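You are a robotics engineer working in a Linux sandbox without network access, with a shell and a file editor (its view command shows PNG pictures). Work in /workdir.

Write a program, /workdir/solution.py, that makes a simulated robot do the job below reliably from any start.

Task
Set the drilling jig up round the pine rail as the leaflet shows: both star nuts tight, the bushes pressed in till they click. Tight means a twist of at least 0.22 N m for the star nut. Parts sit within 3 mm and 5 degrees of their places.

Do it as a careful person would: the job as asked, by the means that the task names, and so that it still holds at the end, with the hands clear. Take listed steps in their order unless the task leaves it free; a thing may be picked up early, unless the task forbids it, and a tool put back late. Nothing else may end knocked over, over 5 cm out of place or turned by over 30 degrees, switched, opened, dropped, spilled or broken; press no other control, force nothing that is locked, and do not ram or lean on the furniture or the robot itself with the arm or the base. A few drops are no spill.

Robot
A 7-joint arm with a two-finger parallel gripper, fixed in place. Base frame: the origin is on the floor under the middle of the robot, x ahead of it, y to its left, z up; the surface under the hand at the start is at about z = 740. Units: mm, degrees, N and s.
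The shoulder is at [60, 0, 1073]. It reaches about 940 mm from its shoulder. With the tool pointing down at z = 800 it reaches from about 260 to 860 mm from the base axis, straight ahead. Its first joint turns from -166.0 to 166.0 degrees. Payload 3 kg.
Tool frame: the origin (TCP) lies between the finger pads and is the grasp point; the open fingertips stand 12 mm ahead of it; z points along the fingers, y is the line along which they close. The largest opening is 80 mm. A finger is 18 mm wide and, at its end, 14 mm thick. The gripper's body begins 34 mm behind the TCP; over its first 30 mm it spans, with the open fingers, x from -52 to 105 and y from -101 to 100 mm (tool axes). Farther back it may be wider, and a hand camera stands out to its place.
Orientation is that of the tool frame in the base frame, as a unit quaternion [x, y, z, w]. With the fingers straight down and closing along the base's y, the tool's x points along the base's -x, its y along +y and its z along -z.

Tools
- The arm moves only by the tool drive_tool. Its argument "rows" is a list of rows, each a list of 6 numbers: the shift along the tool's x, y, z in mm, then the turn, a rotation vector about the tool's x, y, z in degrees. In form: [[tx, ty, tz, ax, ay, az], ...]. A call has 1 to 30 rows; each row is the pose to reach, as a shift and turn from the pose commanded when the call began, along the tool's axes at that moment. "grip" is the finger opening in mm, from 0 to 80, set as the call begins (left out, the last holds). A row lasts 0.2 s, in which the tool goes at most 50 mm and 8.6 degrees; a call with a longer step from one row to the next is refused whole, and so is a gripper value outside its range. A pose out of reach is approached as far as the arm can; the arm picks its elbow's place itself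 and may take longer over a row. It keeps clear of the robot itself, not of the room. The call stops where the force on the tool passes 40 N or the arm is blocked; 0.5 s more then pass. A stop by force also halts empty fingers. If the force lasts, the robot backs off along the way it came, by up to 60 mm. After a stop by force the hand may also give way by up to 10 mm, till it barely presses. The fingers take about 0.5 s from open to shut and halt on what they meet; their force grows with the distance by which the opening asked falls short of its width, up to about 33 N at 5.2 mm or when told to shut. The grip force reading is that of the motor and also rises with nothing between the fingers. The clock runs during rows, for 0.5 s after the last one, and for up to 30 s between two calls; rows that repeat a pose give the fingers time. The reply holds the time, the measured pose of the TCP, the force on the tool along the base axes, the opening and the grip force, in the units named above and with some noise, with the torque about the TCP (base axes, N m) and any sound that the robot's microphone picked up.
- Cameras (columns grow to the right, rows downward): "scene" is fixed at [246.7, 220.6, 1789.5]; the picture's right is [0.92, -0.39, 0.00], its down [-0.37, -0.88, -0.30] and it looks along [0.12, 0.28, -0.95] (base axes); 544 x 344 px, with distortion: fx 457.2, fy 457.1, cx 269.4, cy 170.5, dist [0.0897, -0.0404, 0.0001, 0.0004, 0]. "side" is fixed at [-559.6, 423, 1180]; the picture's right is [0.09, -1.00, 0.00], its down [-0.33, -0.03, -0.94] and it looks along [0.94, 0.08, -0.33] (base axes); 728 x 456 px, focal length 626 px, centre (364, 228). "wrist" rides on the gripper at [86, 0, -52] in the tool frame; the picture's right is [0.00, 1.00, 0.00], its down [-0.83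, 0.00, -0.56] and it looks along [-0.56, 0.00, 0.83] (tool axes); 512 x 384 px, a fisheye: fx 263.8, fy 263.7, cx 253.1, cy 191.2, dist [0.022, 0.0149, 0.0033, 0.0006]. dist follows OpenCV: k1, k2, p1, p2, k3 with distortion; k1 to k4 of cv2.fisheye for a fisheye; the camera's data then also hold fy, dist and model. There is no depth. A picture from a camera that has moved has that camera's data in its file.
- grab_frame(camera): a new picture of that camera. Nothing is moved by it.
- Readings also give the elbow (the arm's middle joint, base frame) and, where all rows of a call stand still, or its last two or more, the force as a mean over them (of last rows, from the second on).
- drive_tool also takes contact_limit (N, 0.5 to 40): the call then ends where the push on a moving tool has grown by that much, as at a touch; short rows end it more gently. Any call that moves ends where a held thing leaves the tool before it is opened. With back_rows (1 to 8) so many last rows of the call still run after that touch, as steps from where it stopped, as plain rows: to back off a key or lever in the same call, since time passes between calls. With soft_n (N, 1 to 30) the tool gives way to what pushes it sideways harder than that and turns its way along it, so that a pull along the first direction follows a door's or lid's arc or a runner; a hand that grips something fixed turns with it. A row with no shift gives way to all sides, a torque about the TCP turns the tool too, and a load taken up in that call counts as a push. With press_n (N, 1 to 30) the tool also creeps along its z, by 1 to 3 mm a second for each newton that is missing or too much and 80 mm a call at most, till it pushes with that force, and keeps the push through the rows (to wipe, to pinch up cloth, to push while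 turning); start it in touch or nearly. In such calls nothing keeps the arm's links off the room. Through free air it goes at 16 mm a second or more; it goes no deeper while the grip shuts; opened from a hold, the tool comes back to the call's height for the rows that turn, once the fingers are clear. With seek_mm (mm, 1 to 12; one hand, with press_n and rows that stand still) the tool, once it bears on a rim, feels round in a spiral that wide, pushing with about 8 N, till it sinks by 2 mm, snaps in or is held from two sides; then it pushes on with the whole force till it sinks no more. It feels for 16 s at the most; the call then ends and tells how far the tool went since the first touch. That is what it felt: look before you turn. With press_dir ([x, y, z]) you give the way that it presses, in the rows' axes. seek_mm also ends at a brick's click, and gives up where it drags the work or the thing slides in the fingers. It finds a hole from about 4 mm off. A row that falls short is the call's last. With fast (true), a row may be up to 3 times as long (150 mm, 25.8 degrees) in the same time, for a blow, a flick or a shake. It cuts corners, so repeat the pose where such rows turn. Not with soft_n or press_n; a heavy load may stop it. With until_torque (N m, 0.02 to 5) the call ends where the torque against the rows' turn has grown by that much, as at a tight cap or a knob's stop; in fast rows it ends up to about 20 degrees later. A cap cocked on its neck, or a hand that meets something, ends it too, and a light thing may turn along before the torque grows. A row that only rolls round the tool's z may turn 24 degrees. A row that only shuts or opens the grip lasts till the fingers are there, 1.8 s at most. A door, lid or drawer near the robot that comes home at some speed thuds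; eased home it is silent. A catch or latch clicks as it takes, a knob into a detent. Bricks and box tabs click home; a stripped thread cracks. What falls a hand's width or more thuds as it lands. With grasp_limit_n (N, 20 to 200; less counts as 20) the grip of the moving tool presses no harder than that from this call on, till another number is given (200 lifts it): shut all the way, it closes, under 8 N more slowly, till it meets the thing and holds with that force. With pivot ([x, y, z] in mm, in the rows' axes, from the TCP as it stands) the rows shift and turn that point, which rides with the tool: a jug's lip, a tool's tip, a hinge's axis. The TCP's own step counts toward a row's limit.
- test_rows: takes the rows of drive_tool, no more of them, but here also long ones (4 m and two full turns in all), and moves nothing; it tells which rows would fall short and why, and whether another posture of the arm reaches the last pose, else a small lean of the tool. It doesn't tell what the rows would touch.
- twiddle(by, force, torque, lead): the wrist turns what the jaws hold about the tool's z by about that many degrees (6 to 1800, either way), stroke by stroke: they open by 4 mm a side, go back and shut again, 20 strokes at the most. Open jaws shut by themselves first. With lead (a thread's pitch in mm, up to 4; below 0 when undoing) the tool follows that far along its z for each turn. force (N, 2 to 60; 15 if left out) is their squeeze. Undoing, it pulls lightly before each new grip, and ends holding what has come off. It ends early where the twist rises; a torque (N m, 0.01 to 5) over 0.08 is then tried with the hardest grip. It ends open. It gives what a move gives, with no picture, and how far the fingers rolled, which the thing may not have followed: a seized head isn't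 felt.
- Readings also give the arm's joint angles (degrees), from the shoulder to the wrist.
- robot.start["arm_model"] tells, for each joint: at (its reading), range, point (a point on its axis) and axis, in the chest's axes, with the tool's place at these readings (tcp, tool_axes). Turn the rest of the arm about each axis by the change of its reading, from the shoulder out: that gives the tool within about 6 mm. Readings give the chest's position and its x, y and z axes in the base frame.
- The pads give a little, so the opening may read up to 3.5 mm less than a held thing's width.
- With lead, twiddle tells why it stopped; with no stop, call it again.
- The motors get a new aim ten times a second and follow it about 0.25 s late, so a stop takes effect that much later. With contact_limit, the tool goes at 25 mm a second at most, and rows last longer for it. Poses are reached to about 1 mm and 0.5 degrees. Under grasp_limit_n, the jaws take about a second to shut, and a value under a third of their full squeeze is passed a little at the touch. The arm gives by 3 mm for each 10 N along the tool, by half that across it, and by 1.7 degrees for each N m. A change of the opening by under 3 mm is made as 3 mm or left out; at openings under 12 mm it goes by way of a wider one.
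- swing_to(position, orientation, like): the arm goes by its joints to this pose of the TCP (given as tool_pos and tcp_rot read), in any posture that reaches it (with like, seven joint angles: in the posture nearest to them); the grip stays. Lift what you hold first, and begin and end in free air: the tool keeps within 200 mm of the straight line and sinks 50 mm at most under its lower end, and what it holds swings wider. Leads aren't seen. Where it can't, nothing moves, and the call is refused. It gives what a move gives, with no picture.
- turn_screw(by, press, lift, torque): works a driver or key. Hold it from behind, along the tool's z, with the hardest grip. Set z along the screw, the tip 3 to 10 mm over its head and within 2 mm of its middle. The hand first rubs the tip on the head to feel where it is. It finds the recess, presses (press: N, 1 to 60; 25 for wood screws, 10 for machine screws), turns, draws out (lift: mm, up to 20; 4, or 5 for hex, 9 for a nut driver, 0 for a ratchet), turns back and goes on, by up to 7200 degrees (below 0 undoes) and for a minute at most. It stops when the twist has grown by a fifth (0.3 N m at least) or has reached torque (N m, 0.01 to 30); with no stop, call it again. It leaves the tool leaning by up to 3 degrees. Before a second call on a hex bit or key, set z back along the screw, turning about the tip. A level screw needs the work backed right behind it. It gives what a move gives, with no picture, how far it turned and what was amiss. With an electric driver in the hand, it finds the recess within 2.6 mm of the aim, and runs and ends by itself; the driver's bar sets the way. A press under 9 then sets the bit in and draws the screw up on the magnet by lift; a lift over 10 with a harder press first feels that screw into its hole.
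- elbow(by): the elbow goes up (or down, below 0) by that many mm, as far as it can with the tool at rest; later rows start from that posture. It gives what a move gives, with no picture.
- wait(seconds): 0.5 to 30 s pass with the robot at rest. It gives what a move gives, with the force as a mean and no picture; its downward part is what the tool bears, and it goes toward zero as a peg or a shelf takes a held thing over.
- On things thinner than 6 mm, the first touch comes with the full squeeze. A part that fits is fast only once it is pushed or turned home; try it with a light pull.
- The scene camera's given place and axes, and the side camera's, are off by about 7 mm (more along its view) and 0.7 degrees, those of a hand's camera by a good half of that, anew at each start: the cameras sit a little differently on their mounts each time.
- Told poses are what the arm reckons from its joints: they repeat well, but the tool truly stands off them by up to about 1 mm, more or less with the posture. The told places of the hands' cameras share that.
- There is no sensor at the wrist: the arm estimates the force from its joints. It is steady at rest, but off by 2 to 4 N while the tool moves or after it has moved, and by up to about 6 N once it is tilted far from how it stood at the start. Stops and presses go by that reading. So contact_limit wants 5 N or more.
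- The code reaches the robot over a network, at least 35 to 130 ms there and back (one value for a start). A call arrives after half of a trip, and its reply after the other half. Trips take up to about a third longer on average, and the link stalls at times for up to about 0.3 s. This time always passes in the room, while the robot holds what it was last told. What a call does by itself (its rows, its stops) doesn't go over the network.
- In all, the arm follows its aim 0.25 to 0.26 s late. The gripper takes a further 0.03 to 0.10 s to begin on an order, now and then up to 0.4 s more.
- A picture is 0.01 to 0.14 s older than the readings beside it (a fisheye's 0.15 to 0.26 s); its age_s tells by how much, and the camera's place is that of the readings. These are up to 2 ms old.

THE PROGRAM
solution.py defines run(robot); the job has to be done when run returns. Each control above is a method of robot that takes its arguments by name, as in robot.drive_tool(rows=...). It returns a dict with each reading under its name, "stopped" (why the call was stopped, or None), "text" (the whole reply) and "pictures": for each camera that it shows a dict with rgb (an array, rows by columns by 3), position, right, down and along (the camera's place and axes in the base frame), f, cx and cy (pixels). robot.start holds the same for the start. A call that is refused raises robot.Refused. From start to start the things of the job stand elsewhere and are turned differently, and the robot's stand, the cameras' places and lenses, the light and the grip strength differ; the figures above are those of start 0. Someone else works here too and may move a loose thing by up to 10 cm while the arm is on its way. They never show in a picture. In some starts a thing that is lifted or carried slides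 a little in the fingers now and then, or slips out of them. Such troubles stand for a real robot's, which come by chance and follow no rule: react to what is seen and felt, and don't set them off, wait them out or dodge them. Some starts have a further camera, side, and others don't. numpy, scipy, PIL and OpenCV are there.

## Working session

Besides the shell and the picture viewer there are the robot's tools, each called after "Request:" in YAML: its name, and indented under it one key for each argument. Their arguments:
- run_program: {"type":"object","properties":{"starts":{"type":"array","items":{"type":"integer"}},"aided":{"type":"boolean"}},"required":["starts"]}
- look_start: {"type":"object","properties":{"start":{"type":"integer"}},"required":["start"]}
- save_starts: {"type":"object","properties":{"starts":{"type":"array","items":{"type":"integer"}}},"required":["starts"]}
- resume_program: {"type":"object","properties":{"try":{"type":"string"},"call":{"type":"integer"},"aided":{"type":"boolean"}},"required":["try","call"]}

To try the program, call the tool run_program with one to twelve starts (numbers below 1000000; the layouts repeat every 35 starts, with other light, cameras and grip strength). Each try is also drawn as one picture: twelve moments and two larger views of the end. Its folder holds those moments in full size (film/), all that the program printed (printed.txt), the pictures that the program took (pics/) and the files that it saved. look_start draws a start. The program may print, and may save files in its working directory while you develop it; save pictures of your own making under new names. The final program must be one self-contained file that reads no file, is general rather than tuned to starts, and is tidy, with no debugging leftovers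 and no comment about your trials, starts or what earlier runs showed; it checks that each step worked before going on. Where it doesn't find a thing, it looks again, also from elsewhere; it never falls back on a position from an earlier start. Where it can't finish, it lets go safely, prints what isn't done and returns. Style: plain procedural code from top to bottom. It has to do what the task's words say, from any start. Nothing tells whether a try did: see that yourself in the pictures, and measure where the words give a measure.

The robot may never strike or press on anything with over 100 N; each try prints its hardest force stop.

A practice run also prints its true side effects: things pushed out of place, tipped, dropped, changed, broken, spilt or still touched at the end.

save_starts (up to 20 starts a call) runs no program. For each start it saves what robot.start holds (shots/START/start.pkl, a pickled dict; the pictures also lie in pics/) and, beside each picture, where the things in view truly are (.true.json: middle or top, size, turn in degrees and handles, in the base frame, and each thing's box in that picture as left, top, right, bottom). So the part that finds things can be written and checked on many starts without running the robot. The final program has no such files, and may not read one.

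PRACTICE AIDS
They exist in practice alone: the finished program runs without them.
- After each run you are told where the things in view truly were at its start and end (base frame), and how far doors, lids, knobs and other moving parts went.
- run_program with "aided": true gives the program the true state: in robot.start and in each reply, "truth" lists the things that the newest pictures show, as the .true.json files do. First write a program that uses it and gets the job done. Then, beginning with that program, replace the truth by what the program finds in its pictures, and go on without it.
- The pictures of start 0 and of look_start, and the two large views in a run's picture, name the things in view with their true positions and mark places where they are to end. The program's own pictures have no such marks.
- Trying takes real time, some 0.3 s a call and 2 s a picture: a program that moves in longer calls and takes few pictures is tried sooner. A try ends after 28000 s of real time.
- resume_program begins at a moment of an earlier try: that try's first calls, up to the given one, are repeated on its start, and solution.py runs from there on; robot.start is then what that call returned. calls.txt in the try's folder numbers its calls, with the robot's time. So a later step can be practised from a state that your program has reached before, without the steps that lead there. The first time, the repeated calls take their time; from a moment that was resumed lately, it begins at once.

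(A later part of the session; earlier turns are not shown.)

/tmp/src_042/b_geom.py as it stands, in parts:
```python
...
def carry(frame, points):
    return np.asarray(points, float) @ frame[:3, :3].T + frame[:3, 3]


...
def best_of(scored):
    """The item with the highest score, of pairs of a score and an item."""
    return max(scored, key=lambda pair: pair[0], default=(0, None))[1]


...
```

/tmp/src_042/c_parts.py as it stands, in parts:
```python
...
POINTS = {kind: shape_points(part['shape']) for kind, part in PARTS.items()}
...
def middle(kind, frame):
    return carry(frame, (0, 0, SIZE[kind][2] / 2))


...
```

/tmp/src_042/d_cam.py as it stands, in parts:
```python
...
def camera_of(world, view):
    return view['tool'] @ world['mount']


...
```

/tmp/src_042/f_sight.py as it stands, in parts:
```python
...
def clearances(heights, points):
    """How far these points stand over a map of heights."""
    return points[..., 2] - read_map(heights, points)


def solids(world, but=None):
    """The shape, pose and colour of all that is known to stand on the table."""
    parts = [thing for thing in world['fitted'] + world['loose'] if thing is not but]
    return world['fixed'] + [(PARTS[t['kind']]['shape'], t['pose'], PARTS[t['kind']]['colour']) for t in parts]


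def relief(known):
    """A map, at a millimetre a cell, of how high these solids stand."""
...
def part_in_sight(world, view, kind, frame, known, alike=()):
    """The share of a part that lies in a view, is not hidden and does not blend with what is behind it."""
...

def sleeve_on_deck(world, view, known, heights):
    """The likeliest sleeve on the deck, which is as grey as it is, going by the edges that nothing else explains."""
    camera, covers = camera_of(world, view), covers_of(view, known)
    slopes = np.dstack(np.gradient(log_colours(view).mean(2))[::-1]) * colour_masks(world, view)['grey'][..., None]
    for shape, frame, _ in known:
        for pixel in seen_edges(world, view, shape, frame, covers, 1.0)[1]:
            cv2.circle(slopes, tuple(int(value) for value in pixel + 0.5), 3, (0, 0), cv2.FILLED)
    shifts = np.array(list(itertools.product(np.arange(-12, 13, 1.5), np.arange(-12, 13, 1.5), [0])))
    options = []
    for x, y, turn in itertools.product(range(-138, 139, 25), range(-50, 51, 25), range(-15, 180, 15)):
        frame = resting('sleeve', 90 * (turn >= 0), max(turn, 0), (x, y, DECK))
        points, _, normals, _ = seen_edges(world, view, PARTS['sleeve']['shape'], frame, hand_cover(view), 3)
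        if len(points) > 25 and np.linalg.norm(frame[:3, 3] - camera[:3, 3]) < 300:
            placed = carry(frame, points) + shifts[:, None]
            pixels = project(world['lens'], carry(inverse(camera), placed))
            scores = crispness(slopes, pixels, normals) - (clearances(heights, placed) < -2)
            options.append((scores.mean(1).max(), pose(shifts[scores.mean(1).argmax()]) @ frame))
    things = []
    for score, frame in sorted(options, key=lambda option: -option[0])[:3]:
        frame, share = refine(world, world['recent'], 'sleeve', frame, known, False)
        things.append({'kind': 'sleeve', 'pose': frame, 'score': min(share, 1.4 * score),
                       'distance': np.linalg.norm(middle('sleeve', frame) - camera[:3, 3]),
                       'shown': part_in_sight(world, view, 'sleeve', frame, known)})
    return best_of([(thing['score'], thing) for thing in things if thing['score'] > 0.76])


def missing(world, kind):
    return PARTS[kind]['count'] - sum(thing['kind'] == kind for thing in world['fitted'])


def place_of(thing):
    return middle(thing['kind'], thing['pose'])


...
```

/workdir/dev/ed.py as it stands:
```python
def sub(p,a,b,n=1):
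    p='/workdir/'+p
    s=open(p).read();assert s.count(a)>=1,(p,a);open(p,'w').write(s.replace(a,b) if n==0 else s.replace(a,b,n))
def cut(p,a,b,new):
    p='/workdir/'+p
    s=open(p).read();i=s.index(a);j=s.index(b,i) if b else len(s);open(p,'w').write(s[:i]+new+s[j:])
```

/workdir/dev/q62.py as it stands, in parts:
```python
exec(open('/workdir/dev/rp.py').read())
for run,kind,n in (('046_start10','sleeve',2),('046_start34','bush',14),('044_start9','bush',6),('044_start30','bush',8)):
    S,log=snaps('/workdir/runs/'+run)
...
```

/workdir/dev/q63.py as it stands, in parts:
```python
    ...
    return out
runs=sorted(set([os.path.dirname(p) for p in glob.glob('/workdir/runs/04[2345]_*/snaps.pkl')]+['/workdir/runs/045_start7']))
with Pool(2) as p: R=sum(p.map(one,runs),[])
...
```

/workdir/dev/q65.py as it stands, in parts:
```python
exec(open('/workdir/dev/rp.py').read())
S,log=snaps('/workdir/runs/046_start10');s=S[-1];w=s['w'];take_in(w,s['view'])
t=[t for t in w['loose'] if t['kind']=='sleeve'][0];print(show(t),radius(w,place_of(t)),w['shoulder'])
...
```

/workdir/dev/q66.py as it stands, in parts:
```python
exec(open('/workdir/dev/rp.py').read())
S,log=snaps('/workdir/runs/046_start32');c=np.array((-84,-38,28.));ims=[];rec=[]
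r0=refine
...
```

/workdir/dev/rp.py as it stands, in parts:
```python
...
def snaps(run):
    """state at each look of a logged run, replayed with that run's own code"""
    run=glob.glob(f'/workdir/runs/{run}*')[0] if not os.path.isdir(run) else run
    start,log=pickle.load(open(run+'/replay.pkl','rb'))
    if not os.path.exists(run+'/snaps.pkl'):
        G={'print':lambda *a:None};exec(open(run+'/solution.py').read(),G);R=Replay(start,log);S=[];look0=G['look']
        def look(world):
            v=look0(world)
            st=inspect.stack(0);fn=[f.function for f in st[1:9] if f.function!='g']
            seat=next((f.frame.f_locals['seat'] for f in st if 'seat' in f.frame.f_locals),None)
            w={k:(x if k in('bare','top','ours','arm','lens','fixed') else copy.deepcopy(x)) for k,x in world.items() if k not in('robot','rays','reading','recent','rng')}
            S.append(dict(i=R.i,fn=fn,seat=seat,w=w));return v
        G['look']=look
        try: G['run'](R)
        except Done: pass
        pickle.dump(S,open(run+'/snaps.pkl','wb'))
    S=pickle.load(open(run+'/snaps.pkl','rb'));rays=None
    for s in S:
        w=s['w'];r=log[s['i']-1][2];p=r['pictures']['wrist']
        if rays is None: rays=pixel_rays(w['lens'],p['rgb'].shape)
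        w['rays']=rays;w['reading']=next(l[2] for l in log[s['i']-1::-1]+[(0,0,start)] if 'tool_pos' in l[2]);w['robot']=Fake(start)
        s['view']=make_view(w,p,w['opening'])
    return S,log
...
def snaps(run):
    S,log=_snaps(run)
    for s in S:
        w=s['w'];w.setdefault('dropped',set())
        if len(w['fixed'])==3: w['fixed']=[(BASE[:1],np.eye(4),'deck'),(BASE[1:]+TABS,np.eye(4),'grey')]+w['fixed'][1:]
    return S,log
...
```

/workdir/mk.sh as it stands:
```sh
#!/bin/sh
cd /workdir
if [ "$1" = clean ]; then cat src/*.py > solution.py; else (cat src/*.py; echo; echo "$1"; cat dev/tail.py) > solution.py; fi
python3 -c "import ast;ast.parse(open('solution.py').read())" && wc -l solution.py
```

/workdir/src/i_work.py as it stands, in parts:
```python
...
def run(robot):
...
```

View /workdir/dev/t.png

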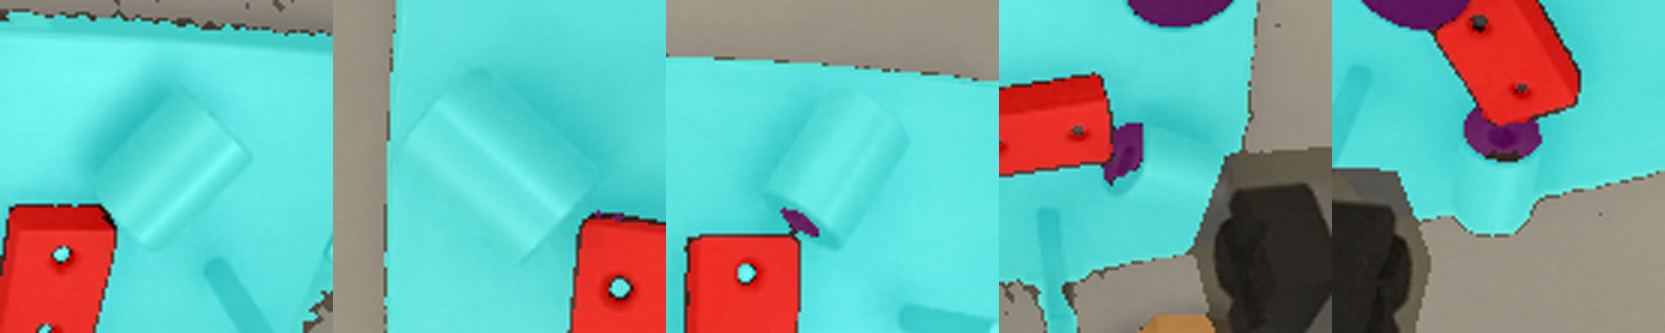

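```bash
cd /workdir; cat > dev/q67.py <<'EOF'
src=open('/workdir/dev/rp.py').read();exec(src)
import inspect
code=open('/workdir/src/f_sight.py').read();i=code.index('def sleeve_on_deck');j=code.index('def missing')
exec(code[i:j].replace("'score': min(share, 1.4 * score),","'score': min(share, 1.4 * score),'a':share,'b':score,").replace("return best_of([(thing['score'], thing) for thing in things if thing['score'] > 0.76])","return things"))
from multiprocessing import Pool
def one(run):
    S,log=snaps(run);rec=[];out=[];n=0
    for s in S:
        w=s['w'];v=s['view']
        if s['fn'][0] not in('search','pick_up'): rec=[];continue
        rec=(rec+[v])[-3:]
        if 'sleeve' in w['dropped'] and missing(w,'sleeve') and np.linalg.norm(camera_of(w,v)[:2,3])<220 and n<40:
            n+=1;w['recent']=rec;known=solids(dict(w,loose=[]))
            for t in sleeve_on_deck(w,v,known,relief(known)):
                if t['a']>.72 and t['shown']>.5: out.append('%d:(%d,%d,%d) %.2f/%.2f'%(s['i'],*place_of(t),t['a'],1.4*t['b']))
    return run[-12:]+' '+str(n)+' views  '+' | '.join(out)
with Pool(2) as p:
    for r in p.map(one,['/workdir/runs/'+r for r in('046_start32','046_start10','046_start34','045_start7','043_start136')]): print(r)
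EOF
OMP_NUM_THREADS=1 OPENBLAS_NUM_THREADS=1 timeout 570 python3 dev/q67.py; sed -n '/^def take_in/,$p' src/f_sight.py; grep -h "inject sleeve" runs/046_start34/trace.txt
```

```text
/046_start32 40 views  135:(-98,19,27) 0.83/0.55 | 135:(-98,-3,27) 0.76/0.54 | 137:(-84,-37,27) 1.00/0.55 | 139:(-84,-37,27) 0.96/0.66 | 153:(-80,-40,27) 0.89/0.72 | 157:(-82,-39,27) 0.72/0.51 | 159:(-84,-37,27) 0.88/0.51 | 184:(-80,-41,27) 0.87/0.70 | 184:(-81,-43,27) 0.74/0.63 | 214:(-80,-41,27) 0.87/0.71 | 214:(-81,-44,27) 0.73/0.65 | 218:(-80,-40,27) 0.79/0.51 | 244:(-79,-40,27) 0.86/0.65 | 244:(-79,-44,27) 0.83/0.63
/046_start10 9 views  121:(3,-39,27) 0.82/0.51 | 121:(-133,-55,27) 0.74/0.50 | 162:(-61,0,27) 0.72/0.63 | 174:(-142,15,27) 0.91/0.81
/046_start34 15 views  137:(-95,38,32) 0.97/1.08 | 137:(-95,38,32) 0.97/0.85 | 137:(-23,-38,32) 0.74/0.48 | 141:(-95,38,32) 0.97/1.22 | 141:(-95,38,32) 0.97/0.73 | 143:(-95,38,32) 0.98/1.25 | 154:(-121,60,32) 0.91/1.06 | 154:(55,-5,27) 0.72/0.77 | 154:(45,-8,27) 0.76/0.76 | 156:(35,48,27) 0.74/0.81 | 156:(-121,60,32) 0.98/0.81 | 158:(-121,60,32) 0.95/0.91 | 160:(-121,60,32) 0.92/0.88 | 187:(90,32,27) 0.77/0.46 | 210:(125,-34,32) 0.82/0.88 | 210:(125,-34,32) 0.87/0.76 | 210:(131,10,27) 0.87/0.64 | 212:(125,-34,32) 0.91/0.71 | 214:(125,-34,32) 0.94/0.90 | 214:(125,-34,32) 0.94/0.89 | 216:(125,-34,32) 0.99/0.82
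s/045_start7 4 views  279:(92,-7,32) 1.04/1.28 | 279:(96,2,27) 0.76/0.65 | 281:(92,-7,32) 1.03/0.63 | 283:(62,-4,27) 0.86/0.76 | 285:(92,-7,32) 1.00/0.93
043_start136 3 views  156:(-113,-1,32) 0.99/0.44 | 158:(-113,-1,32) 1.02/0.74
def take_in(world, view):
    """Brings the list of loose parts up to date with a view. Returns the parts that the view shows."""
    world['recent'] = world['recent'][-2:] + [view]
    for thing in world['loose']:
        share = colour_share(world, view, thing['kind'], thing['pose'], solids(world, thing))
        if share is not None and share < (0.1 if thing['kind'] == 'sleeve' else 0.3):
            forget(world, thing)
    seen = []
    for new in spot(world, view):
        same = [thing for thing in world['loose'] if same_part(thing, new)]
        lead = 0.3 if new['distance'] < 220 else 0.03
        best = max(same + [new], key=lambda thing: merit(thing) + lead * (thing is new))
        for thing in same:
            forget(world, thing)
        world['loose'].append(best)
        seen.append(best)
    for kind in PARTS:
        for thing in candidates(world, kind)[missing(world, kind):]:
            if thing['score'] < 0.85 or not missing(world, kind):
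                forget(world, thing)
    return seen

[127] inject sleeve at [-108.0, 19.0, 109.0, 90.0, -1.0, -0.0]
[150] inject sleeve at [-122.0, 62.0, 69.0, -270.0, -0.0, 0.0]
[183] inject sleeve at [121.0, -97.0, 69.0, 90.0, -1.0, 0.0]
[200] inject sleeve at [127.0, -16.0, 106.0, -270.0, -1.0, 0.0]
```

```bash
cd /workdir; cat > /tmp/e9.py <<'EOF'
exec(open('dev/ed.py').read())
p='src/f_sight.py'
sub(p,"""        things.append({'kind': 'sleeve', 'pose': frame, 'score': min(share, 1.4 * score),
                       'distance': np.linalg.norm(middle('sleeve', frame) - camera[:3, 3]),
                       'shown': part_in_sight(world, view, 'sleeve', frame, known)})
""","""        core = carry(frame, np.vstack([POINTS['sleeve'] * (0.7, 0.7, 0.8) + (0, 0, 3)]))
        if clearances(heights, core).min() > -3:
            things.append({'kind': 'sleeve', 'pose': frame, 'score': 0.7 * share + 0.3 * min(share, 1.4 * score),
                           'distance': np.linalg.norm(middle('sleeve', frame) - camera[:3, 3]),
                           'shown': part_in_sight(world, view, 'sleeve', frame, known)})
""".replace("carry(frame, np.vstack([POINTS['sleeve'] * (0.7, 0.7, 0.8) + (0, 0, 3)]))","carry(frame, POINTS['sleeve'] * (0.7, 0.7, 0.8) + (0, 0, 3))"))
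sub('dev/q67.py',""".replace("'score': min(share, 1.4 * score),","'score': min(share, 1.4 * score),'a':share,'b':score,")""",""".replace("'pose': frame, 'score'","'pose': frame,'a':share,'b':score, 'score'")""")
sub('dev/q67.py',"t['a']>.72","t['score']>.74")
sub('dev/q67.py',"%.2f/%.2f'%(s['i'],*place_of(t),t['a'],1.4*t['b'])","%.2f'%(s['i'],*place_of(t),t['score'])")
EOF
python3 /tmp/e9.py; awk 'length>120' src/*.py; OMP_NUM_THREADS=1 OPENBLAS_NUM_THREADS=1 timeout 570 python3 dev/q67.py; ./mk.sh "_INJECT=5;_LOW=1;_TIMES=2;_GROUPS=[('sleeve','bush')]"
```

```text
/046_start32 40 views  135:(-98,19,27) 0.74 | 137:(-84,-37,27) 0.86 | 139:(-84,-37,27) 0.87 | 153:(-80,-40,27) 0.84 | 159:(-84,-37,27) 0.77 | 184:(-80,-41,27) 0.82 | 214:(-80,-41,27) 0.82 | 244:(-79,-40,27) 0.80 | 244:(-79,-44,27) 0.77
/046_start10 9 views  174:(-142,15,27) 0.88
/046_start34 15 views  137:(-95,38,32) 0.97 | 137:(-95,38,32) 0.93 | 141:(-95,38,32) 0.97 | 141:(-95,38,32) 0.90 | 143:(-95,38,32) 0.98 | 154:(-121,60,32) 0.91 | 156:(35,48,27) 0.74 | 156:(-121,60,32) 0.93 | 158:(-121,60,32) 0.94 | 160:(-121,60,32) 0.91 | 210:(125,-34,32) 0.82 | 210:(125,-34,32) 0.84 | 210:(131,10,27) 0.80 | 212:(125,-34,32) 0.85 | 214:(125,-34,32) 0.93 | 214:(125,-34,32) 0.92 | 216:(125,-34,32) 0.94
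s/045_start7 4 views  279:(92,-7,32) 1.04 | 281:(92,-7,32) 0.91 | 285:(92,-7,32) 0.98
043_start136 3 views  
2027 solution.py
```

Request:
run_program:
  starts: [10,32,34,8]

```text
start 10: the program ran to its end; ended at 1477 s after 626 calls; force stops 0; side effects: jig bush1 on the floor; picture: runs/047_start10/film.png
truly, at the start (base frame, mm): rest pad middle [443.0, 330.0, 746.0], turned 58.0 degrees; rest pad middle [357.0, 534.0, 746.0], turned 112.0 degrees; round locating stop middle [631.0, 23.0, 753.0], turned 109.0 degrees; round locating stop middle [457.0, 181.0, 753.0], turned 116.0 degrees; round locating stop middle [502.0, 623.0, 753.0], turned -22.0 degrees; pine rail blank middle [203.0, 545.0, 750.0], turned -49.0 degrees; spacer sleeve middle [436.0, 743.0, 756.0], turned 127.0 degrees; spacer sleeve middle [434.0, 612.0, 756.0], turned 75.0 degrees; drill plate middle [636.0, 502.0, 759.0], turned -45.0 degrees; drill bush middle [442.0, 243.0, 751.0], turned 122.0 degrees; drill bush middle [751.0, 386.0, 751.0], turned 86.0 degrees; star nut middle [531.0, 246.0, 754.0], turned -22.0 degrees; star nut middle [659.0, 232.0, 754.0], turned 35.0 degrees
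truly, at the end (base frame, mm): rest pad middle [506.0, 459.0, 762.0], turned -45.0 degrees; rest pad middle [593.0, 371.0, 762.0], turned 135.0 degrees; round locating stop middle [522.0, 388.0, 769.0], turned 108.0 degrees; round locating stop middle [533.0, 486.0, 769.0], turned 116.0 degrees; round locating stop middle [620.0, 399.0, 769.0], turned -20.0 degrees; pine rail blank middle [551.0, 415.0, 778.0], turned -45.0 degrees; spacer sleeve middle [629.0, 335.0, 772.0], turned 39.0 degrees; spacer sleeve middle [470.0, 495.0, 772.0], turned -74.0 degrees; drill plate middle [549.0, 415.0, 793.0], turned -45.0 degrees; drill bush middle [1108.0, 199.0, 12.0], turned -130.0 degrees; drill bush middle [500.0, 464.0, 801.0], turned 129.0 degrees; star nut middle [469.0, 495.0, 812.0], turned -114.0 degrees; star nut middle [629.0, 335.0, 812.0], turned 1.0 degrees; jig leaflet middle [815.0, 625.0, 873.0], turned -48.0 degrees
The sleeve has slipped out of the fingers.
The sleeve has slipped out of the fingers.
The sleeve has slipped out of the fingers.
The sleeve has slipped out of the fingers.
The bush has slipped out of the fingers.
The bush has slipped out of the fingers.
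Not done: bush.

start 32: the program ran to its end; ended at 1738 s after 684 calls; force stops 0; side effects: none; picture: runs/047_start32/film.png
truly, at the start (base frame, mm): rest pad middle [701.0, 53.0, 746.0], turned -163.0 degrees; rest pad middle [482.0, 289.0, 746.0], turned -67.0 degrees; round locating stop middle [752.0, -336.0, 753.0], turned -65.0 degrees; round locating stop middle [567.0, -552.0, 753.0], turned 162.0 degrees; round locating stop middle [617.0, 130.0, 753.0], turned 56.0 degrees; pine rail blank middle [462.0, 148.0, 750.0], turned -28.0 degrees; spacer sleeve middle [698.0, 159.0, 756.0], turned -102.0 degrees; spacer sleeve middle [428.0, -16.0, 756.0], turned -130.0 degrees; drill plate middle [705.0, -145.0, 759.0], turned -90.0 degrees; drill bush middle [756.0, -243.0, 751.0], turned -139.0 degrees; drill bush middle [542.0, -428.0, 751.0], turned -121.0 degrees; star nut middle [457.0, -173.0, 754.0], turned 39.0 degrees; star nut middle [706.0, -402.0, 754.0], turned -33.0 degrees; thumb nut middle [557.0, 395.0, 747.0], turned -90.0 degrees
truly, at the end (base frame, mm): rest pad middle [582.0, -83.0, 762.0], turned 90.0 degrees; rest pad middle [582.0, -207.0, 762.0], turned -90.0 degrees; round locating stop middle [620.0, -83.0, 769.0], turned -63.0 degrees; round locating stop middle [544.0, -145.0, 769.0], turned -168.0 degrees; round locating stop middle [620.0, -207.0, 769.0], turned 56.0 degrees; pine rail blank middle [583.0, -144.0, 778.0], turned 90.0 degrees; spacer sleeve middle [582.0, -32.0, 772.0], turned 153.0 degrees; spacer sleeve middle [582.0, -259.0, 772.0], turned -59.0 degrees; drill plate middle [582.0, -145.0, 793.0], turned -90.0 degrees; drill bush middle [582.0, -215.0, 801.0], turned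 96.0 degrees; drill bush middle [582.0, -75.0, 801.0], turned 115.0 degrees; star nut middle [582.0, -32.0, 812.0], turned 19.0 degrees; star nut middle [582.0, -258.0, 812.0], turned -99.0 degrees; jig leaflet middle [908.0, -279.0, 873.0], turned -84.0 degrees
The sleeve has slipped out of the fingers.
The sleeve has slipped out of the fingers.
The sleeve has slipped out of the fingers.
The sleeve has slipped out of the fingers.
The bush has slipped out of the fingers.
The bush has slipped out of the fingers.
The bush has slipped out of the fingers.
The bush has slipped out of the fingers.
The jig is set up.

start 34: the program ran to its end; ended at 1359 s after 533 calls; force stops 0; side effects: none; picture: runs/047_start34/film.png
truly, at the start (base frame, mm): rest pad middle [762.0, -97.0, 746.0], turned -27.0 degrees; rest pad middle [771.0, 50.0, 746.0], turned 53.0 degrees; round locating stop middle [461.0, -479.0, 753.0], turned 154.0 degrees; round locating stop middle [711.0, -513.0, 753.0], turned 178.0 degrees; round locating stop middle [681.0, 93.0, 753.0], turned 58.0 degrees; pine rail blank middle [471.0, 49.0, 750.0], turned -127.0 degrees; spacer sleeve middle [691.0, 257.0, 756.0], turned 95.0 degrees; spacer sleeve middle [661.0, 156.0, 756.0], turned 137.0 degrees; drill plate middle [705.0, -145.0, 759.0], turned -90.0 degrees; drill bush middle [461.0, -228.0, 751.0], turned 53.0 degrees; drill bush middle [544.0, -543.0, 751.0], turned -8.0 degrees; star nut middle [713.0, -424.0, 754.0], turned 57.0 degrees; star nut middle [337.0, -408.0, 754.0], turned -35.0 degrees
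truly, at the end (base frame, mm): rest pad middle [582.0, -207.0, 762.0], turned -90.0 degrees; rest pad middle [582.0, -83.0, 762.0], turned 90.0 degrees; round locating stop middle [621.0, -83.0, 769.0], turned 153.0 degrees; round locating stop middle [544.0, -145.0, 769.0], turned -150.0 degrees; round locating stop middle [621.0, -207.0, 769.0], turned 79.0 degrees; pine rail blank middle [582.0, -146.0, 778.0], turned -91.0 degrees; spacer sleeve middle [582.0, -258.0, 772.0], turned 123.0 degrees; spacer sleeve middle [582.0, -32.0, 772.0], turned 113.0 degrees; drill plate middle [582.0, -145.0, 793.0], turned -90.0 degrees; drill bush middle [582.0, -215.0, 801.0], turned 146.0 degrees; drill bush middle [582.0, -75.0, 801.0], turned 98.0 degrees; star nut middle [582.0, -32.0, 812.0], turned 1.0 degrees; star nut middle [582.0, -258.0, 812.0], turned -40.0 degrees; jig leaflet middle [933.0, -226.0, 873.0], turned -87.0 degrees
The sleeve has slipped out of the fingers.
The sleeve has slipped out of the fingers.
The sleeve has slipped out of the fingers.
The sleeve has slipped out of the fingers.
The bush has slipped out of the fingers.
The bush has slipped out of the fingers.
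The bush has slipped out of the fingers.
The bush has slipped out of the fingers.
The jig is set up.

start 8: the program ran to its end; ended at 1474 s after 604 calls; force stops 0; side effects: none; picture: runs/047_start8/film.png
truly, at the start (base frame, mm): rest pad middle [795.0, 260.0, 746.0], turned 9.0 degrees; rest pad middle [616.0, 359.0, 746.0], turned -87.0 degrees; round locating stop middle [365.0, -92.0, 753.0], turned 105.0 degrees; round locating stop middle [451.0, -343.0, 753.0], turned 175.0 degrees; round locating stop middle [445.0, -79.0, 753.0], turned 72.0 degrees; pine rail blank middle [581.0, 204.0, 750.0], turned -118.0 degrees; spacer sleeve middle [426.0, 60.0, 756.0], turned -142.0 degrees; spacer sleeve middle [403.0, 230.0, 756.0], turned 17.0 degrees; drill plate middle [705.0, -45.0, 759.0], turned -90.0 degrees; drill bush middle [757.0, 3.0, 751.0], turned -10.0 degrees; drill bush middle [779.0, -186.0, 751.0], turned 11.0 degrees; star nut middle [508.0, -293.0, 754.0], turned 23.0 degrees; star nut middle [841.0, -288.0, 754.0], turned 155.0 degrees
truly, at the end (base frame, mm): rest pad middle [582.0, 17.0, 762.0], turned -90.0 degrees; rest pad middle [582.0, -107.0, 762.0], turned -90.0 degrees; round locating stop middle [621.0, -107.0, 769.0], turned 101.0 degrees; round locating stop middle [544.0, -45.0, 769.0], turned 175.0 degrees; round locating stop middle [620.0, 17.0, 769.0], turned 71.0 degrees; pine rail blank middle [582.0, -45.0, 778.0], turned -90.0 degrees; spacer sleeve middle [582.0, -158.0, 772.0], turned 166.0 degrees; spacer sleeve middle [582.0, 68.0, 772.0], turned -44.0 degrees; drill plate middle [582.0, -45.0, 793.0], turned -90.0 degrees; drill bush middle [582.0, 25.0, 801.0],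 turned 170.0 degrees; drill bush middle [763.0, 495.0, 752.0], turned -104.0 degrees; star nut middle [582.0, 68.0, 812.0], turned -39.0 degrees; star nut middle [582.0, -158.0, 812.0], turned 81.0 degrees; jig leaflet middle [919.0, -26.0, 873.0], turned -87.0 degrees
The sleeve has slipped out of the fingers.
The sleeve has slipped out of the fingers.
The sleeve has slipped out of the fingers.
The sleeve has slipped out of the fingers.
The bush has slipped out of the fingers.
The bush has slipped out of the fingers.
Not done: bush.
```

```bash
cd /workdir && ls && ls src dev | head -100 && wc -l src/*.py && cat mk.sh
```

```text
dev
mk.sh
pics
runs
shots
solution.py
src
src_old
start0
dev:
chk.py
common.py
e1.py
e2.py
ed.py
exp.sh
flip1.py
g0.py
g1.py
g2.py
g3.py
g4.py
g5.py
g6.py
lay.png
lay.py
m1.log
m1.py
m2.log
m_scene_0.png
m_scene_1.png
m_scene_2.png
m_scene_3.png
m_side_0.png
m_side_1.png
m_side_2.png
m_side_3.png
m_side_4.png
m_side_5.png
m_side_6.png
m_wrist_0.png
m_wrist_1.png
m_wrist_2.png
m_wrist_3.png
m_wrist_4.png
mk6.py
mks.py
mkseat.py
mont.py
p1.py
p2.py
p3.py
p4.py
p5.py
p6.py
p7.py
p8.py
q1.py
q10.py
q11.py
q12.py
q13.py
q14.py
q15.py
q16.py
q17.py
q18.py
q19.py
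q2.py
q20.py
q21.py
q22.py
q3.py
q30.py
q31.pkl
q31.py
q32.py
q33.py
q34.py
q35.py
q36.py
q37.py
q38.py
q39.py
q4.py
q40.py
q41.py
q5.py
q50.py
q51.py
q52.py
q53.py
q6.py
q60.py
q61.py
q62.py
q63.py
q64.py
q65.py
q66.py
q67.py
q7.py
q8.py
q9.py
r0.py
rp.py
seats.pkl
sim.py
slips.py
   13 src/a_head.py
  156 src/b_geom.py
   68 src/c_parts.py
  145 src/d_cam.py
  161 src/e_move.py
  398 src/f_sight.py
  151 src/g_survey.py
  322 src/h_plan.py
  515 src/i_work.py
 1929 total
#!/bin/sh
cd /workdir
if [ "$1" = clean ]; then cat src/*.py > solution.py; else (cat src/*.py; echo; echo "$1"; cat dev/tail.py) > solution.py; fi
python3 -c "import ast;ast.parse(open('solution.py').read())" && wc -l solution.py
```

```bash
cd /workdir && cat src/a_head.py src/b_geom.py src/c_parts.py src/d_cam.py
```

```text
"""Sets the drilling jig up round the pine rail, in the leaflet's order.

Lengths are in mm. A pose is a 4 x 4 matrix. The jig's frame lies on the table under the middle of the
base, x along the rail, y toward the leaflet, z up. Everything is measured with the hand camera, by
fitting the edges of the parts' shapes to its pictures; the camera's mount is calibrated on the base.
"""
import itertools

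import cv2
import numpy as np
from scipy.ndimage import median_filter
from scipy.spatial.transform import Rotation


# ---------------------------------------------------------------- poses and shapes

def pose(place=(0, 0, 0), turn=(0, 0, 0)):
    """Pose from a place and a rotation vector in degrees."""
    out = np.eye(4)
    out[:3, :3] = cv2.Rodrigues(np.radians(np.array(turn, float)))[0]
    out[:3, 3] = place
    return out


def inverse(frame):
    out = np.eye(4)
    out[:3, :3] = frame[:3, :3].T
    out[:3, 3] = -frame[:3, :3].T @ frame[:3, 3]
    return out


def carry(frame, points):
    return np.asarray(points, float) @ frame[:3, :3].T + frame[:3, 3]


def turn_of(frame):
    return Rotation.from_matrix(frame[:3, :3]).as_rotvec(degrees=True)


def bearing(vector):
    return np.degrees(np.arctan2(vector[1], vector[0]))


def elevation(vector):
    return np.degrees(np.arctan2(vector[2], np.hypot(vector[0], vector[1])))


def wrap(angle, period=360):
    return (angle + period / 2) % period - period / 2


def unit(vectors):
    return vectors / (np.linalg.norm(vectors, axis=-1, keepdims=True) + 1e-12)


def best_of(scored):
    """The item with the highest score, of pairs of a score and an item."""
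    return max(scored, key=lambda pair: pair[0], default=(0, None))[1]


def rod(x, y, radius, low, high):
    """An upright cylinder."""
    return {'at': np.array([x, y], float), 'radius': radius, 'low': low, 'high': high}


def slab(x, y, length, width, low, high):
    """An upright box."""
    return {'at': np.array([x, y], float), 'half': np.array([length, width]) / 2, 'low': low, 'high': high}


def hole(x, y, radius, low, high):
    """An upright bore, of which only the rims count."""
    return dict(rod(x, y, radius, low, high), hole=True)


def rim(piece, step):
    """Points round a piece's outline, about a step apart, and their outward normals."""
    if 'half' in piece:
        corners = np.array([[1, -1], [1, 1], [-1, 1], [-1, -1], [1, -1]]) * piece['half']
        points, normals = [], []
        for a, b in zip(corners[:-1], corners[1:]):
            count = max(2, int(np.linalg.norm(b - a) / step))
            points.append(a + (b - a) * ((np.arange(count) + 0.5) / count)[:, None])
            normals.append(np.tile(unit(np.array([b[1] - a[1], a[0] - b[0]])), (count, 1)))
        return np.vstack(points) + piece['at'], np.vstack(normals)
    angle = np.linspace(0, 2 * np.pi, max(12, int(7 * piece['radius'] / step)), endpoint=False)
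    radius = piece['radius'] + piece.get('lobes', 0) * np.cos(6 * angle)
    points = radius[:, None] * np.c_[np.cos(angle), np.sin(angle)]
    along = np.roll(points, -1, 0) - np.roll(points, 1, 0)
    return points + piece['at'], unit(np.c_[along[:, 1], -along[:, 0]])


def shape_points(shape, step=3):
    """Points on the upper and lower rims of a shape's solid pieces."""
    return np.vstack([np.c_[points, np.full(len(points), z)] for piece in shape if not piece.get('hole')
                      for points in rim(piece, step)[:1] for z in (piece['low'], piece['high'])])


def uprights(piece, eye):
    """The places and outward normals of a piece's upright edges that show from an eye."""
    if 'half' in piece:
        signs = np.array([[1, -1], [1, 1], [-1, 1], [-1, -1]])
        points = signs * piece['half'] + piece['at']
        facing = signs * (eye[:2] - points) > 0
        keep = facing.sum(1) == 1
        return points[keep], signs[keep] * 0.7071
    if 'lobes' in piece:
        points, normals = rim(piece, 0.5)
        facing = np.sum(normals * (eye[:2] - points), 1) > 0
        keep = (facing != np.roll(facing, 1)) & (np.linalg.norm(points - piece['at'], axis=1) > piece['radius'])
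        return points[keep], normals[keep]
    away = eye[:2] - piece['at']
    spread = np.arccos(min(1.0, piece['radius'] / (np.linalg.norm(away) + 1e-9)))
    angle = np.arctan2(away[1], away[0]) + np.array([-spread, spread] if spread > 0.5 else [])
    normals = np.c_[np.cos(angle), np.sin(angle)]
    return piece['at'] + piece['radius'] * normals, normals


def shape_edges(shape, eye, step):
    """Edge points of a shape seen from an eye: places, tangents, outward directions, whether on the outline."""
    found = []
    for piece in shape:
        points, normals = rim(piece, step)
        side = np.sum(normals * (eye[:2] - points), 1) > 0
        count = len(points)
        for z, sign in ((piece['high'], 1), (piece['low'], -1)):
            face = sign * (eye[2] - z) > 0
            keep = np.full(count, face) if piece.get('hole') else side | face
            outward = np.c_[normals, np.full(count, sign * (0.0 if face else 1.0))]
            block = np.c_[points, np.full(count, z), -normals[:, 1], normals[:, 0], np.zeros(count),
                          outward, (side != face) & (not piece.get('hole'))]
            found.append(block[keep])
        if not piece.get('hole'):
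            levels = np.arange(piece['low'] + step / 2, piece['high'], step)
            for point, normal in zip(*uprights(piece, eye)):
                block = np.tile(np.r_[point, 0, 0, 0, 1, normal, 0, 1], (len(levels), 1))
                block[:, 2] = levels
                found.append(block)
    table = np.vstack(found)
    return table[:, :3], table[:, 3:6], table[:, 6:9], table[:, 9] > 0


def entry(shape, frame, eye, points, grow=0.0):
    """How far along each line from the eye to a point it first meets the shape (1 at the point, inf if never)."""
    back = inverse(frame)
    start = carry(back, eye)
    line = carry(back, points) - start
    line[np.abs(line) < 1e-9] = 1e-9
    first = np.full(line.shape[:-1], np.inf)
    for piece in shape:
        if piece.get('hole'):
            continue
        origin = start[:2] - piece['at']
        a, b = (piece['low'] - grow - start[2]) / line[..., 2], (piece['high'] + grow - start[2]) / line[..., 2]
        near, far = np.minimum(a, b), np.maximum(a, b)
        if 'half' in piece:
            for k in (0, 1):
                half = piece['half'][k] + grow
                a, b = (-half - origin[k]) / line[..., k], (half - origin[k]) / line[..., k]
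                near, far = np.maximum(near, np.minimum(a, b)), np.minimum(far, np.maximum(a, b))
        else:
            square = line[..., 0] ** 2 + line[..., 1] ** 2
            middle = -(line[..., :2] @ origin) / square
            room = middle ** 2 - (origin @ origin - (piece['radius'] + grow) ** 2) / square
            root = np.sqrt(np.maximum(room, 0))
            near, far = np.maximum(near, middle - root), np.where(room > 0, np.minimum(far, middle + root), -1)
        first = np.where((near < far) & (far > 0), np.minimum(first, near), first)
    return first


# ---------------------------------------------------------------- the jig and its parts

TABLE_HEIGHT = 740.0
SIDES = (-1, 1)
DECK = 16.0
STUD_X, STUD_TOP = 113.0, 69.5
PAD_X, STOP_Y, BUSH_X = 62.0, 38.3, 70.0
STOP_PLACES = [(-PAD_X, STOP_Y), (PAD_X, STOP_Y), (0.0, -STOP_Y)]
BASE = ([slab(0, 0, 299.5, 129.5, 0, DECK)]
        + [rod(s * STUD_X, 0, 3.9, DECK, STUD_TOP) for s in SIDES]
        + [rod(s * PAD_X, t * 12, 2.8, DECK, 23.6) for s in SIDES for t in SIDES]
        + [rod(x, y, 3.9, DECK, 33) for x, y in STOP_PLACES])
TABS = [slab(s * 160, 0, 23, 24, 0, 5) for s in SIDES] + [rod(s * 160, 0, 5.5, 5, 9) for s in SIDES]
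RACKS = ([slab(255, 23, 110, 42, 0, 14)] + [slab(s * 84, 123, 12, 56, 0, 14) for s in SIDES]
         + [slab(s * 84, 123 + t * 24.5, 12, 7, 14, 20) for s in SIDES for t in SIDES])
# The leaflet is a tent card. Its frame lies in its bottom edge and leans back with its face.
LEAFLET_WIDTH, LEAFLET_LEAN = 420.0, 26.5
LEAFLET_FACE = [slab(0, 0.5, LEAFLET_WIDTH, 1, 0, 297)]
LEAFLET = [slab(0, 77, LEAFLET_WIDTH + 12, 150, 0, 300)]

# Each part stands on z = 0 of its own frame, the way up that it is fitted, with its length along x.
# rests: the turns about x in which it can lie on a level top. hold: the height of the grasp point when it
# is fitted. waist: where it is taken when it lies otherwise. rise: how far it goes down on to its seat.
PARTS = {
    'pad': dict(shape=[slab(0, 0, 41.8, 25.8, 0, 12)] + [hole(s * 12, 0, 3.4, 0, 12) for s in SIDES],
                colour='red', count=2, rests=(0, 90), hold=17, waist=6, rise=8),
    'stop': dict(shape=[rod(0, 0, 14.6, 0, 27)],
                 colour='black', count=3, rests=(0, 90), hold=21, waist=18, rise=17),
    'sleeve': dict(shape=[rod(0, 0, 11.9, 0, 32), hole(0, 0, 4.6, 0, 32)],
                   colour='grey', count=2, rests=(0, 90), hold=27, waist=19, rise=54),
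    'rail': dict(shape=[slab(0, 0, 199.8, 44.8, 0, 20)],
                 colour='wood', count=1, rests=(0, 90), hold=17, waist=10, rise=20),
    'plate': dict(shape=[slab(0, 0, 259.8, 39.8, 0, 10)] + [hole(s * STUD_X, 0, 4.4, 0, 10) for s in SIDES]
                  + [hole(s * BUSH_X, 0, 7.0, 0, 10) for s in SIDES],
                  colour='blue', count=1, rests=(0,), hold=13.5, waist=5, rise=22),
    'nut': dict(shape=[rod(0, 0, 9.5, 0, 15.5), dict(rod(0, 0, 17.5, 15.5, 28), lobes=2.2)],
                colour='yellow', count=2, rests=(0, 62, 90, 180), hold=26, waist=22, rise=5),
    'bush': dict(shape=[rod(0, 0, 6.5, 0, 9.5), rod(0, 0, 11.8, 9.5, 23)],
                 colour='yellow', count=2, rests=(0, 90, 180), hold=23, waist=17.5, rise=9),
}
ROUND = ('stop', 'sleeve', 'nut', 'bush')
HEADED = ('nut', 'bush')
LONG = ('rail', 'plate')
POINTS = {kind: shape_points(part['shape']) for kind, part in PARTS.items()}
SIZE = {kind: np.ptp(points, axis=0) for kind, points in POINTS.items()}


def middle(kind, frame):
    return carry(frame, (0, 0, SIZE[kind][2] / 2))


def lowest(kind, frame):
    return carry(frame, POINTS[kind])[:, 2].min()


def resting(kind, rest, yaw, place):
    """The pose of a part that lies on a level top, its middle over a place of that top."""
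    frame = pose(turn=(0, 0, yaw)) @ pose(turn=(rest, 0, 0))
    frame[:3, 3] = np.subtract(place, np.r_[middle(kind, frame)[:2], lowest(kind, frame)])
    return frame


def nudged(kind, frame, shift, turn):
    """A part's pose, shifted and turned about its middle."""
    centre = middle(kind, frame)
    return pose(centre + shift, turn) @ pose(-centre) @ frame


# ---------------------------------------------------------------- the hand camera

def told_camera(picture):
    out = np.eye(4)
    out[:3, :3] = Rotation.from_matrix(np.c_[picture['right'], picture['down'], picture['along']]).as_matrix()
    out[:3, 3] = picture['position']
    return out


def bend(lens, angle):
    k, square = lens['dist'], angle * angle
    return angle * (1 + square * (k[0] + square * (k[1] + square * (k[2] + square * k[3]))))


def project(lens, points):
    """Pixels of points given in the camera's frame."""
    aside = np.hypot(points[..., 0], points[..., 1]) + 1e-9
    scale = bend(lens, np.minimum(np.arctan2(aside, points[..., 2]), 1.6)) / aside
    return np.stack([lens['cx'] + lens['f'] * scale * points[..., 0],
                     lens['cy'] + lens['fy'] * scale * points[..., 1]], -1)


def pixel_rays(lens, shape):
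    """The unit ray of every pixel, in the camera's frame."""
    x, y = np.meshgrid((np.arange(shape[1]) - lens['cx']) / lens['f'], (np.arange(shape[0]) - lens['cy']) / lens['fy'])
    bent = np.hypot(x, y) + 1e-9
    angles = np.linspace(0, 1.6, 800)
    angle = np.interp(bent, bend(lens, angles), angles)
    return np.stack([x / bent * np.sin(angle), y / bent * np.sin(angle), np.cos(angle)], -1)


def sample(image, pixels, how=cv2.INTER_LINEAR):
    """The image's values at any array of pixels."""
    flat = pixels.reshape(-1, 2).astype(np.float32)
    count = len(flat)
    flat = np.vstack([flat, np.zeros((1000 - count % 1000, 2), np.float32)]).reshape(-1, 1000, 2)
    values = cv2.remap(image, flat, None, how, borderMode=cv2.BORDER_REPLICATE)
    return values.reshape((-1,) + image.shape[2:])[:count].reshape(pixels.shape[:-1] + image.shape[2:])


def finger_shape(opening):
    """The fingers and the underside of the hand, in the tool's frame, as they hide things."""
    shape = [slab(0, 0, 34, 197, -70, -33)]
    for side in (-1, 1):
        shape += [slab(0, side * (opening / 2 + 7), 19, 15, -12, 12.5),
                  slab(0, side * (opening / 2 + 15), 21, 16, -19, -9),
                  slab(0, side * (opening / 2 + 20), 23, 27, -34, -17)]
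    return shape


def camera_of(world, view):
    return view['tool'] @ world['mount']


def in_frame(view, pixels, border):
    rows, columns = view['image'].shape[:2]
    return ((pixels[..., 0] > border) & (pixels[..., 0] < columns - 1 - border) & (pixels[..., 1] > border)
            & (pixels[..., 1] < rows - 1 - border)
            & (np.hypot(pixels[..., 0] - columns / 2, pixels[..., 1] - rows / 2) < 0.585 * columns))


def hand_cover(view):
    return [(finger_shape(view['opening']), view['tool'])]


def seen_edges(world, view, shape, frame, covers, step):
    """The edge points of a shape that show in a view: places in its frame, pixels, outward normals, outline flags."""
    camera = camera_of(world, view)
    eye = camera[:3, 3]
    local = inverse(camera) @ frame
    points, tangents, outward, outline = shape_edges(shape, carry(inverse(frame), eye), step)
    pixels = project(world['lens'], carry(local, points))
    along = unit(project(world['lens'], carry(local, points + 0.1 * tangents)) - pixels)
    normals = np.c_[along[:, 1], -along[:, 0]]
    out = project(world['lens'], carry(local, points + 0.1 * outward)) - pixels
    normals *= np.where(np.sum(normals * out, 1) < 0, -1, 1)[:, None]
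    placed = carry(frame, points)
    keep = in_frame(view, pixels, 5) & (entry(shape, frame, eye, placed, -0.4) > 0.99)
    for cover, cover_frame in covers:
        keep &= entry(cover, cover_frame, eye, placed, 0.6) > 1
    return points[keep], pixels[keep], normals[keep], outline[keep]


def find_edges(image, pixels, normals, reach):
    """Along each normal, the distance in pixels to the likeliest edge, and that edge's contrast."""
    steps = np.arange(-reach - 1, reach + 1.01, 0.5)
    along = np.c_[-normals[:, 1], normals[:, 0]]
    line = pixels[:, None] + steps[None, :, None] * normals[:, None]
    profile = sum(sample(image, line + k * along[:, None], cv2.INTER_CUBIC) for k in (-1, 0, 1)) / 3
    change = profile[:, 2:] - profile[:, :-2]
    grey = change.mean(2, keepdims=True)
    slope = np.sqrt(3 * grey[..., 0] ** 2 + 4 * np.sum((change - grey) ** 2, 2))
    steps = steps[1:-1]
    peak = (slope[:, 1:-1] >= slope[:, :-2]) & (slope[:, 1:-1] >= slope[:, 2:])
    score = peak * np.sqrt(slope[:, 1:-1]) * np.exp(-0.5 * (steps[1:-1] / (0.8 * reach)) ** 2)
    best, row = score.argmax(1) + 1, np.arange(len(pixels))
    a, b, c = slope[row, best - 1], slope[row, best], slope[row, best + 1]
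    return steps[best] + np.clip(0.25 * (a - c) / (a - 2 * b + c - 1e-9), -0.5, 0.5), b * (score.max(1) > 0)


def fit_edges(world, sights, spread, reaches, step=1.5):
    """Finds the numbers that lay shapes' edges on the pictures' edges.

    A sight is a view, a shape, a function from the numbers to the shape's pose, and the shapes that may hide it.
    The numbers start at zero and are expected within their spread. Returns them, and the share of the outline
    that met an edge, with a little more or less for the inner edges.
    """
    spread = np.array(spread, float)
    numbers = np.zeros(len(spread))
    share = 0.0
    for reach in reaches:
        rows = []
        for view, shape, placing, covers in sights:
            frame = placing(numbers)
            points, pixels, normals, outline = seen_edges(world, view, shape, frame, covers, step)
            if len(points) < 6:
                continue
            offset, contrast = find_edges(view['image'], pixels, normals, reach)
            back = inverse(camera_of(world, view))
            slopes = np.zeros((len(points), len(spread)))
            for k, nudge in enumerate(0.01 * np.eye(len(spread))):
                moved = project(world['lens'], carry(back @ placing(numbers + nudge), points))
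                slopes[:, k] = np.sum((moved - pixels) * normals, 1) / 0.01
            trust = np.clip(contrast / view['grain'] / 4 - 0.5, 0, 1) * np.where(outline, 1, 0.6)
            rows.append((slopes, offset, trust, outline, (np.abs(offset) < 1.2) & (contrast > 2.5 * view['grain'])))
        if not rows:
            return numbers, 0.0
        slopes, offset, trust, outline, met = (np.concatenate(column) for column in zip(*rows))
        change = np.zeros(len(spread))
        for width in (0.6 * reach, 0.35 * reach, 0.3 * reach):
            weight = trust / (1 + ((offset - slopes @ change) / width) ** 2) ** 2 / (0.5 * reach) ** 2
            change = np.linalg.solve(np.diag(spread ** -2) + slopes.T @ (slopes * weight[:, None]),
                                     slopes.T @ (weight * offset) - numbers / spread ** 2)
        numbers = numbers + change
        share = met[outline].sum() / max(outline.sum(), 1) + 0.1 * np.sum(met[~outline] - 0.5) / (np.sum(~outline) + 5)
    return numbers, share


def make_view(world, picture, opening):
    image = picture['rgb'].astype(np.float32)
    rough = np.abs(image[:, 1:] - image[:, :-1]).sum(2)
    return {'image': image, 'opening': opening, 'grain': max(0.8, 0.35 * float(np.median(rough))),
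            'tool': world['origin'] @ told_camera(picture) @ inverse(world['told_mount'])}
```

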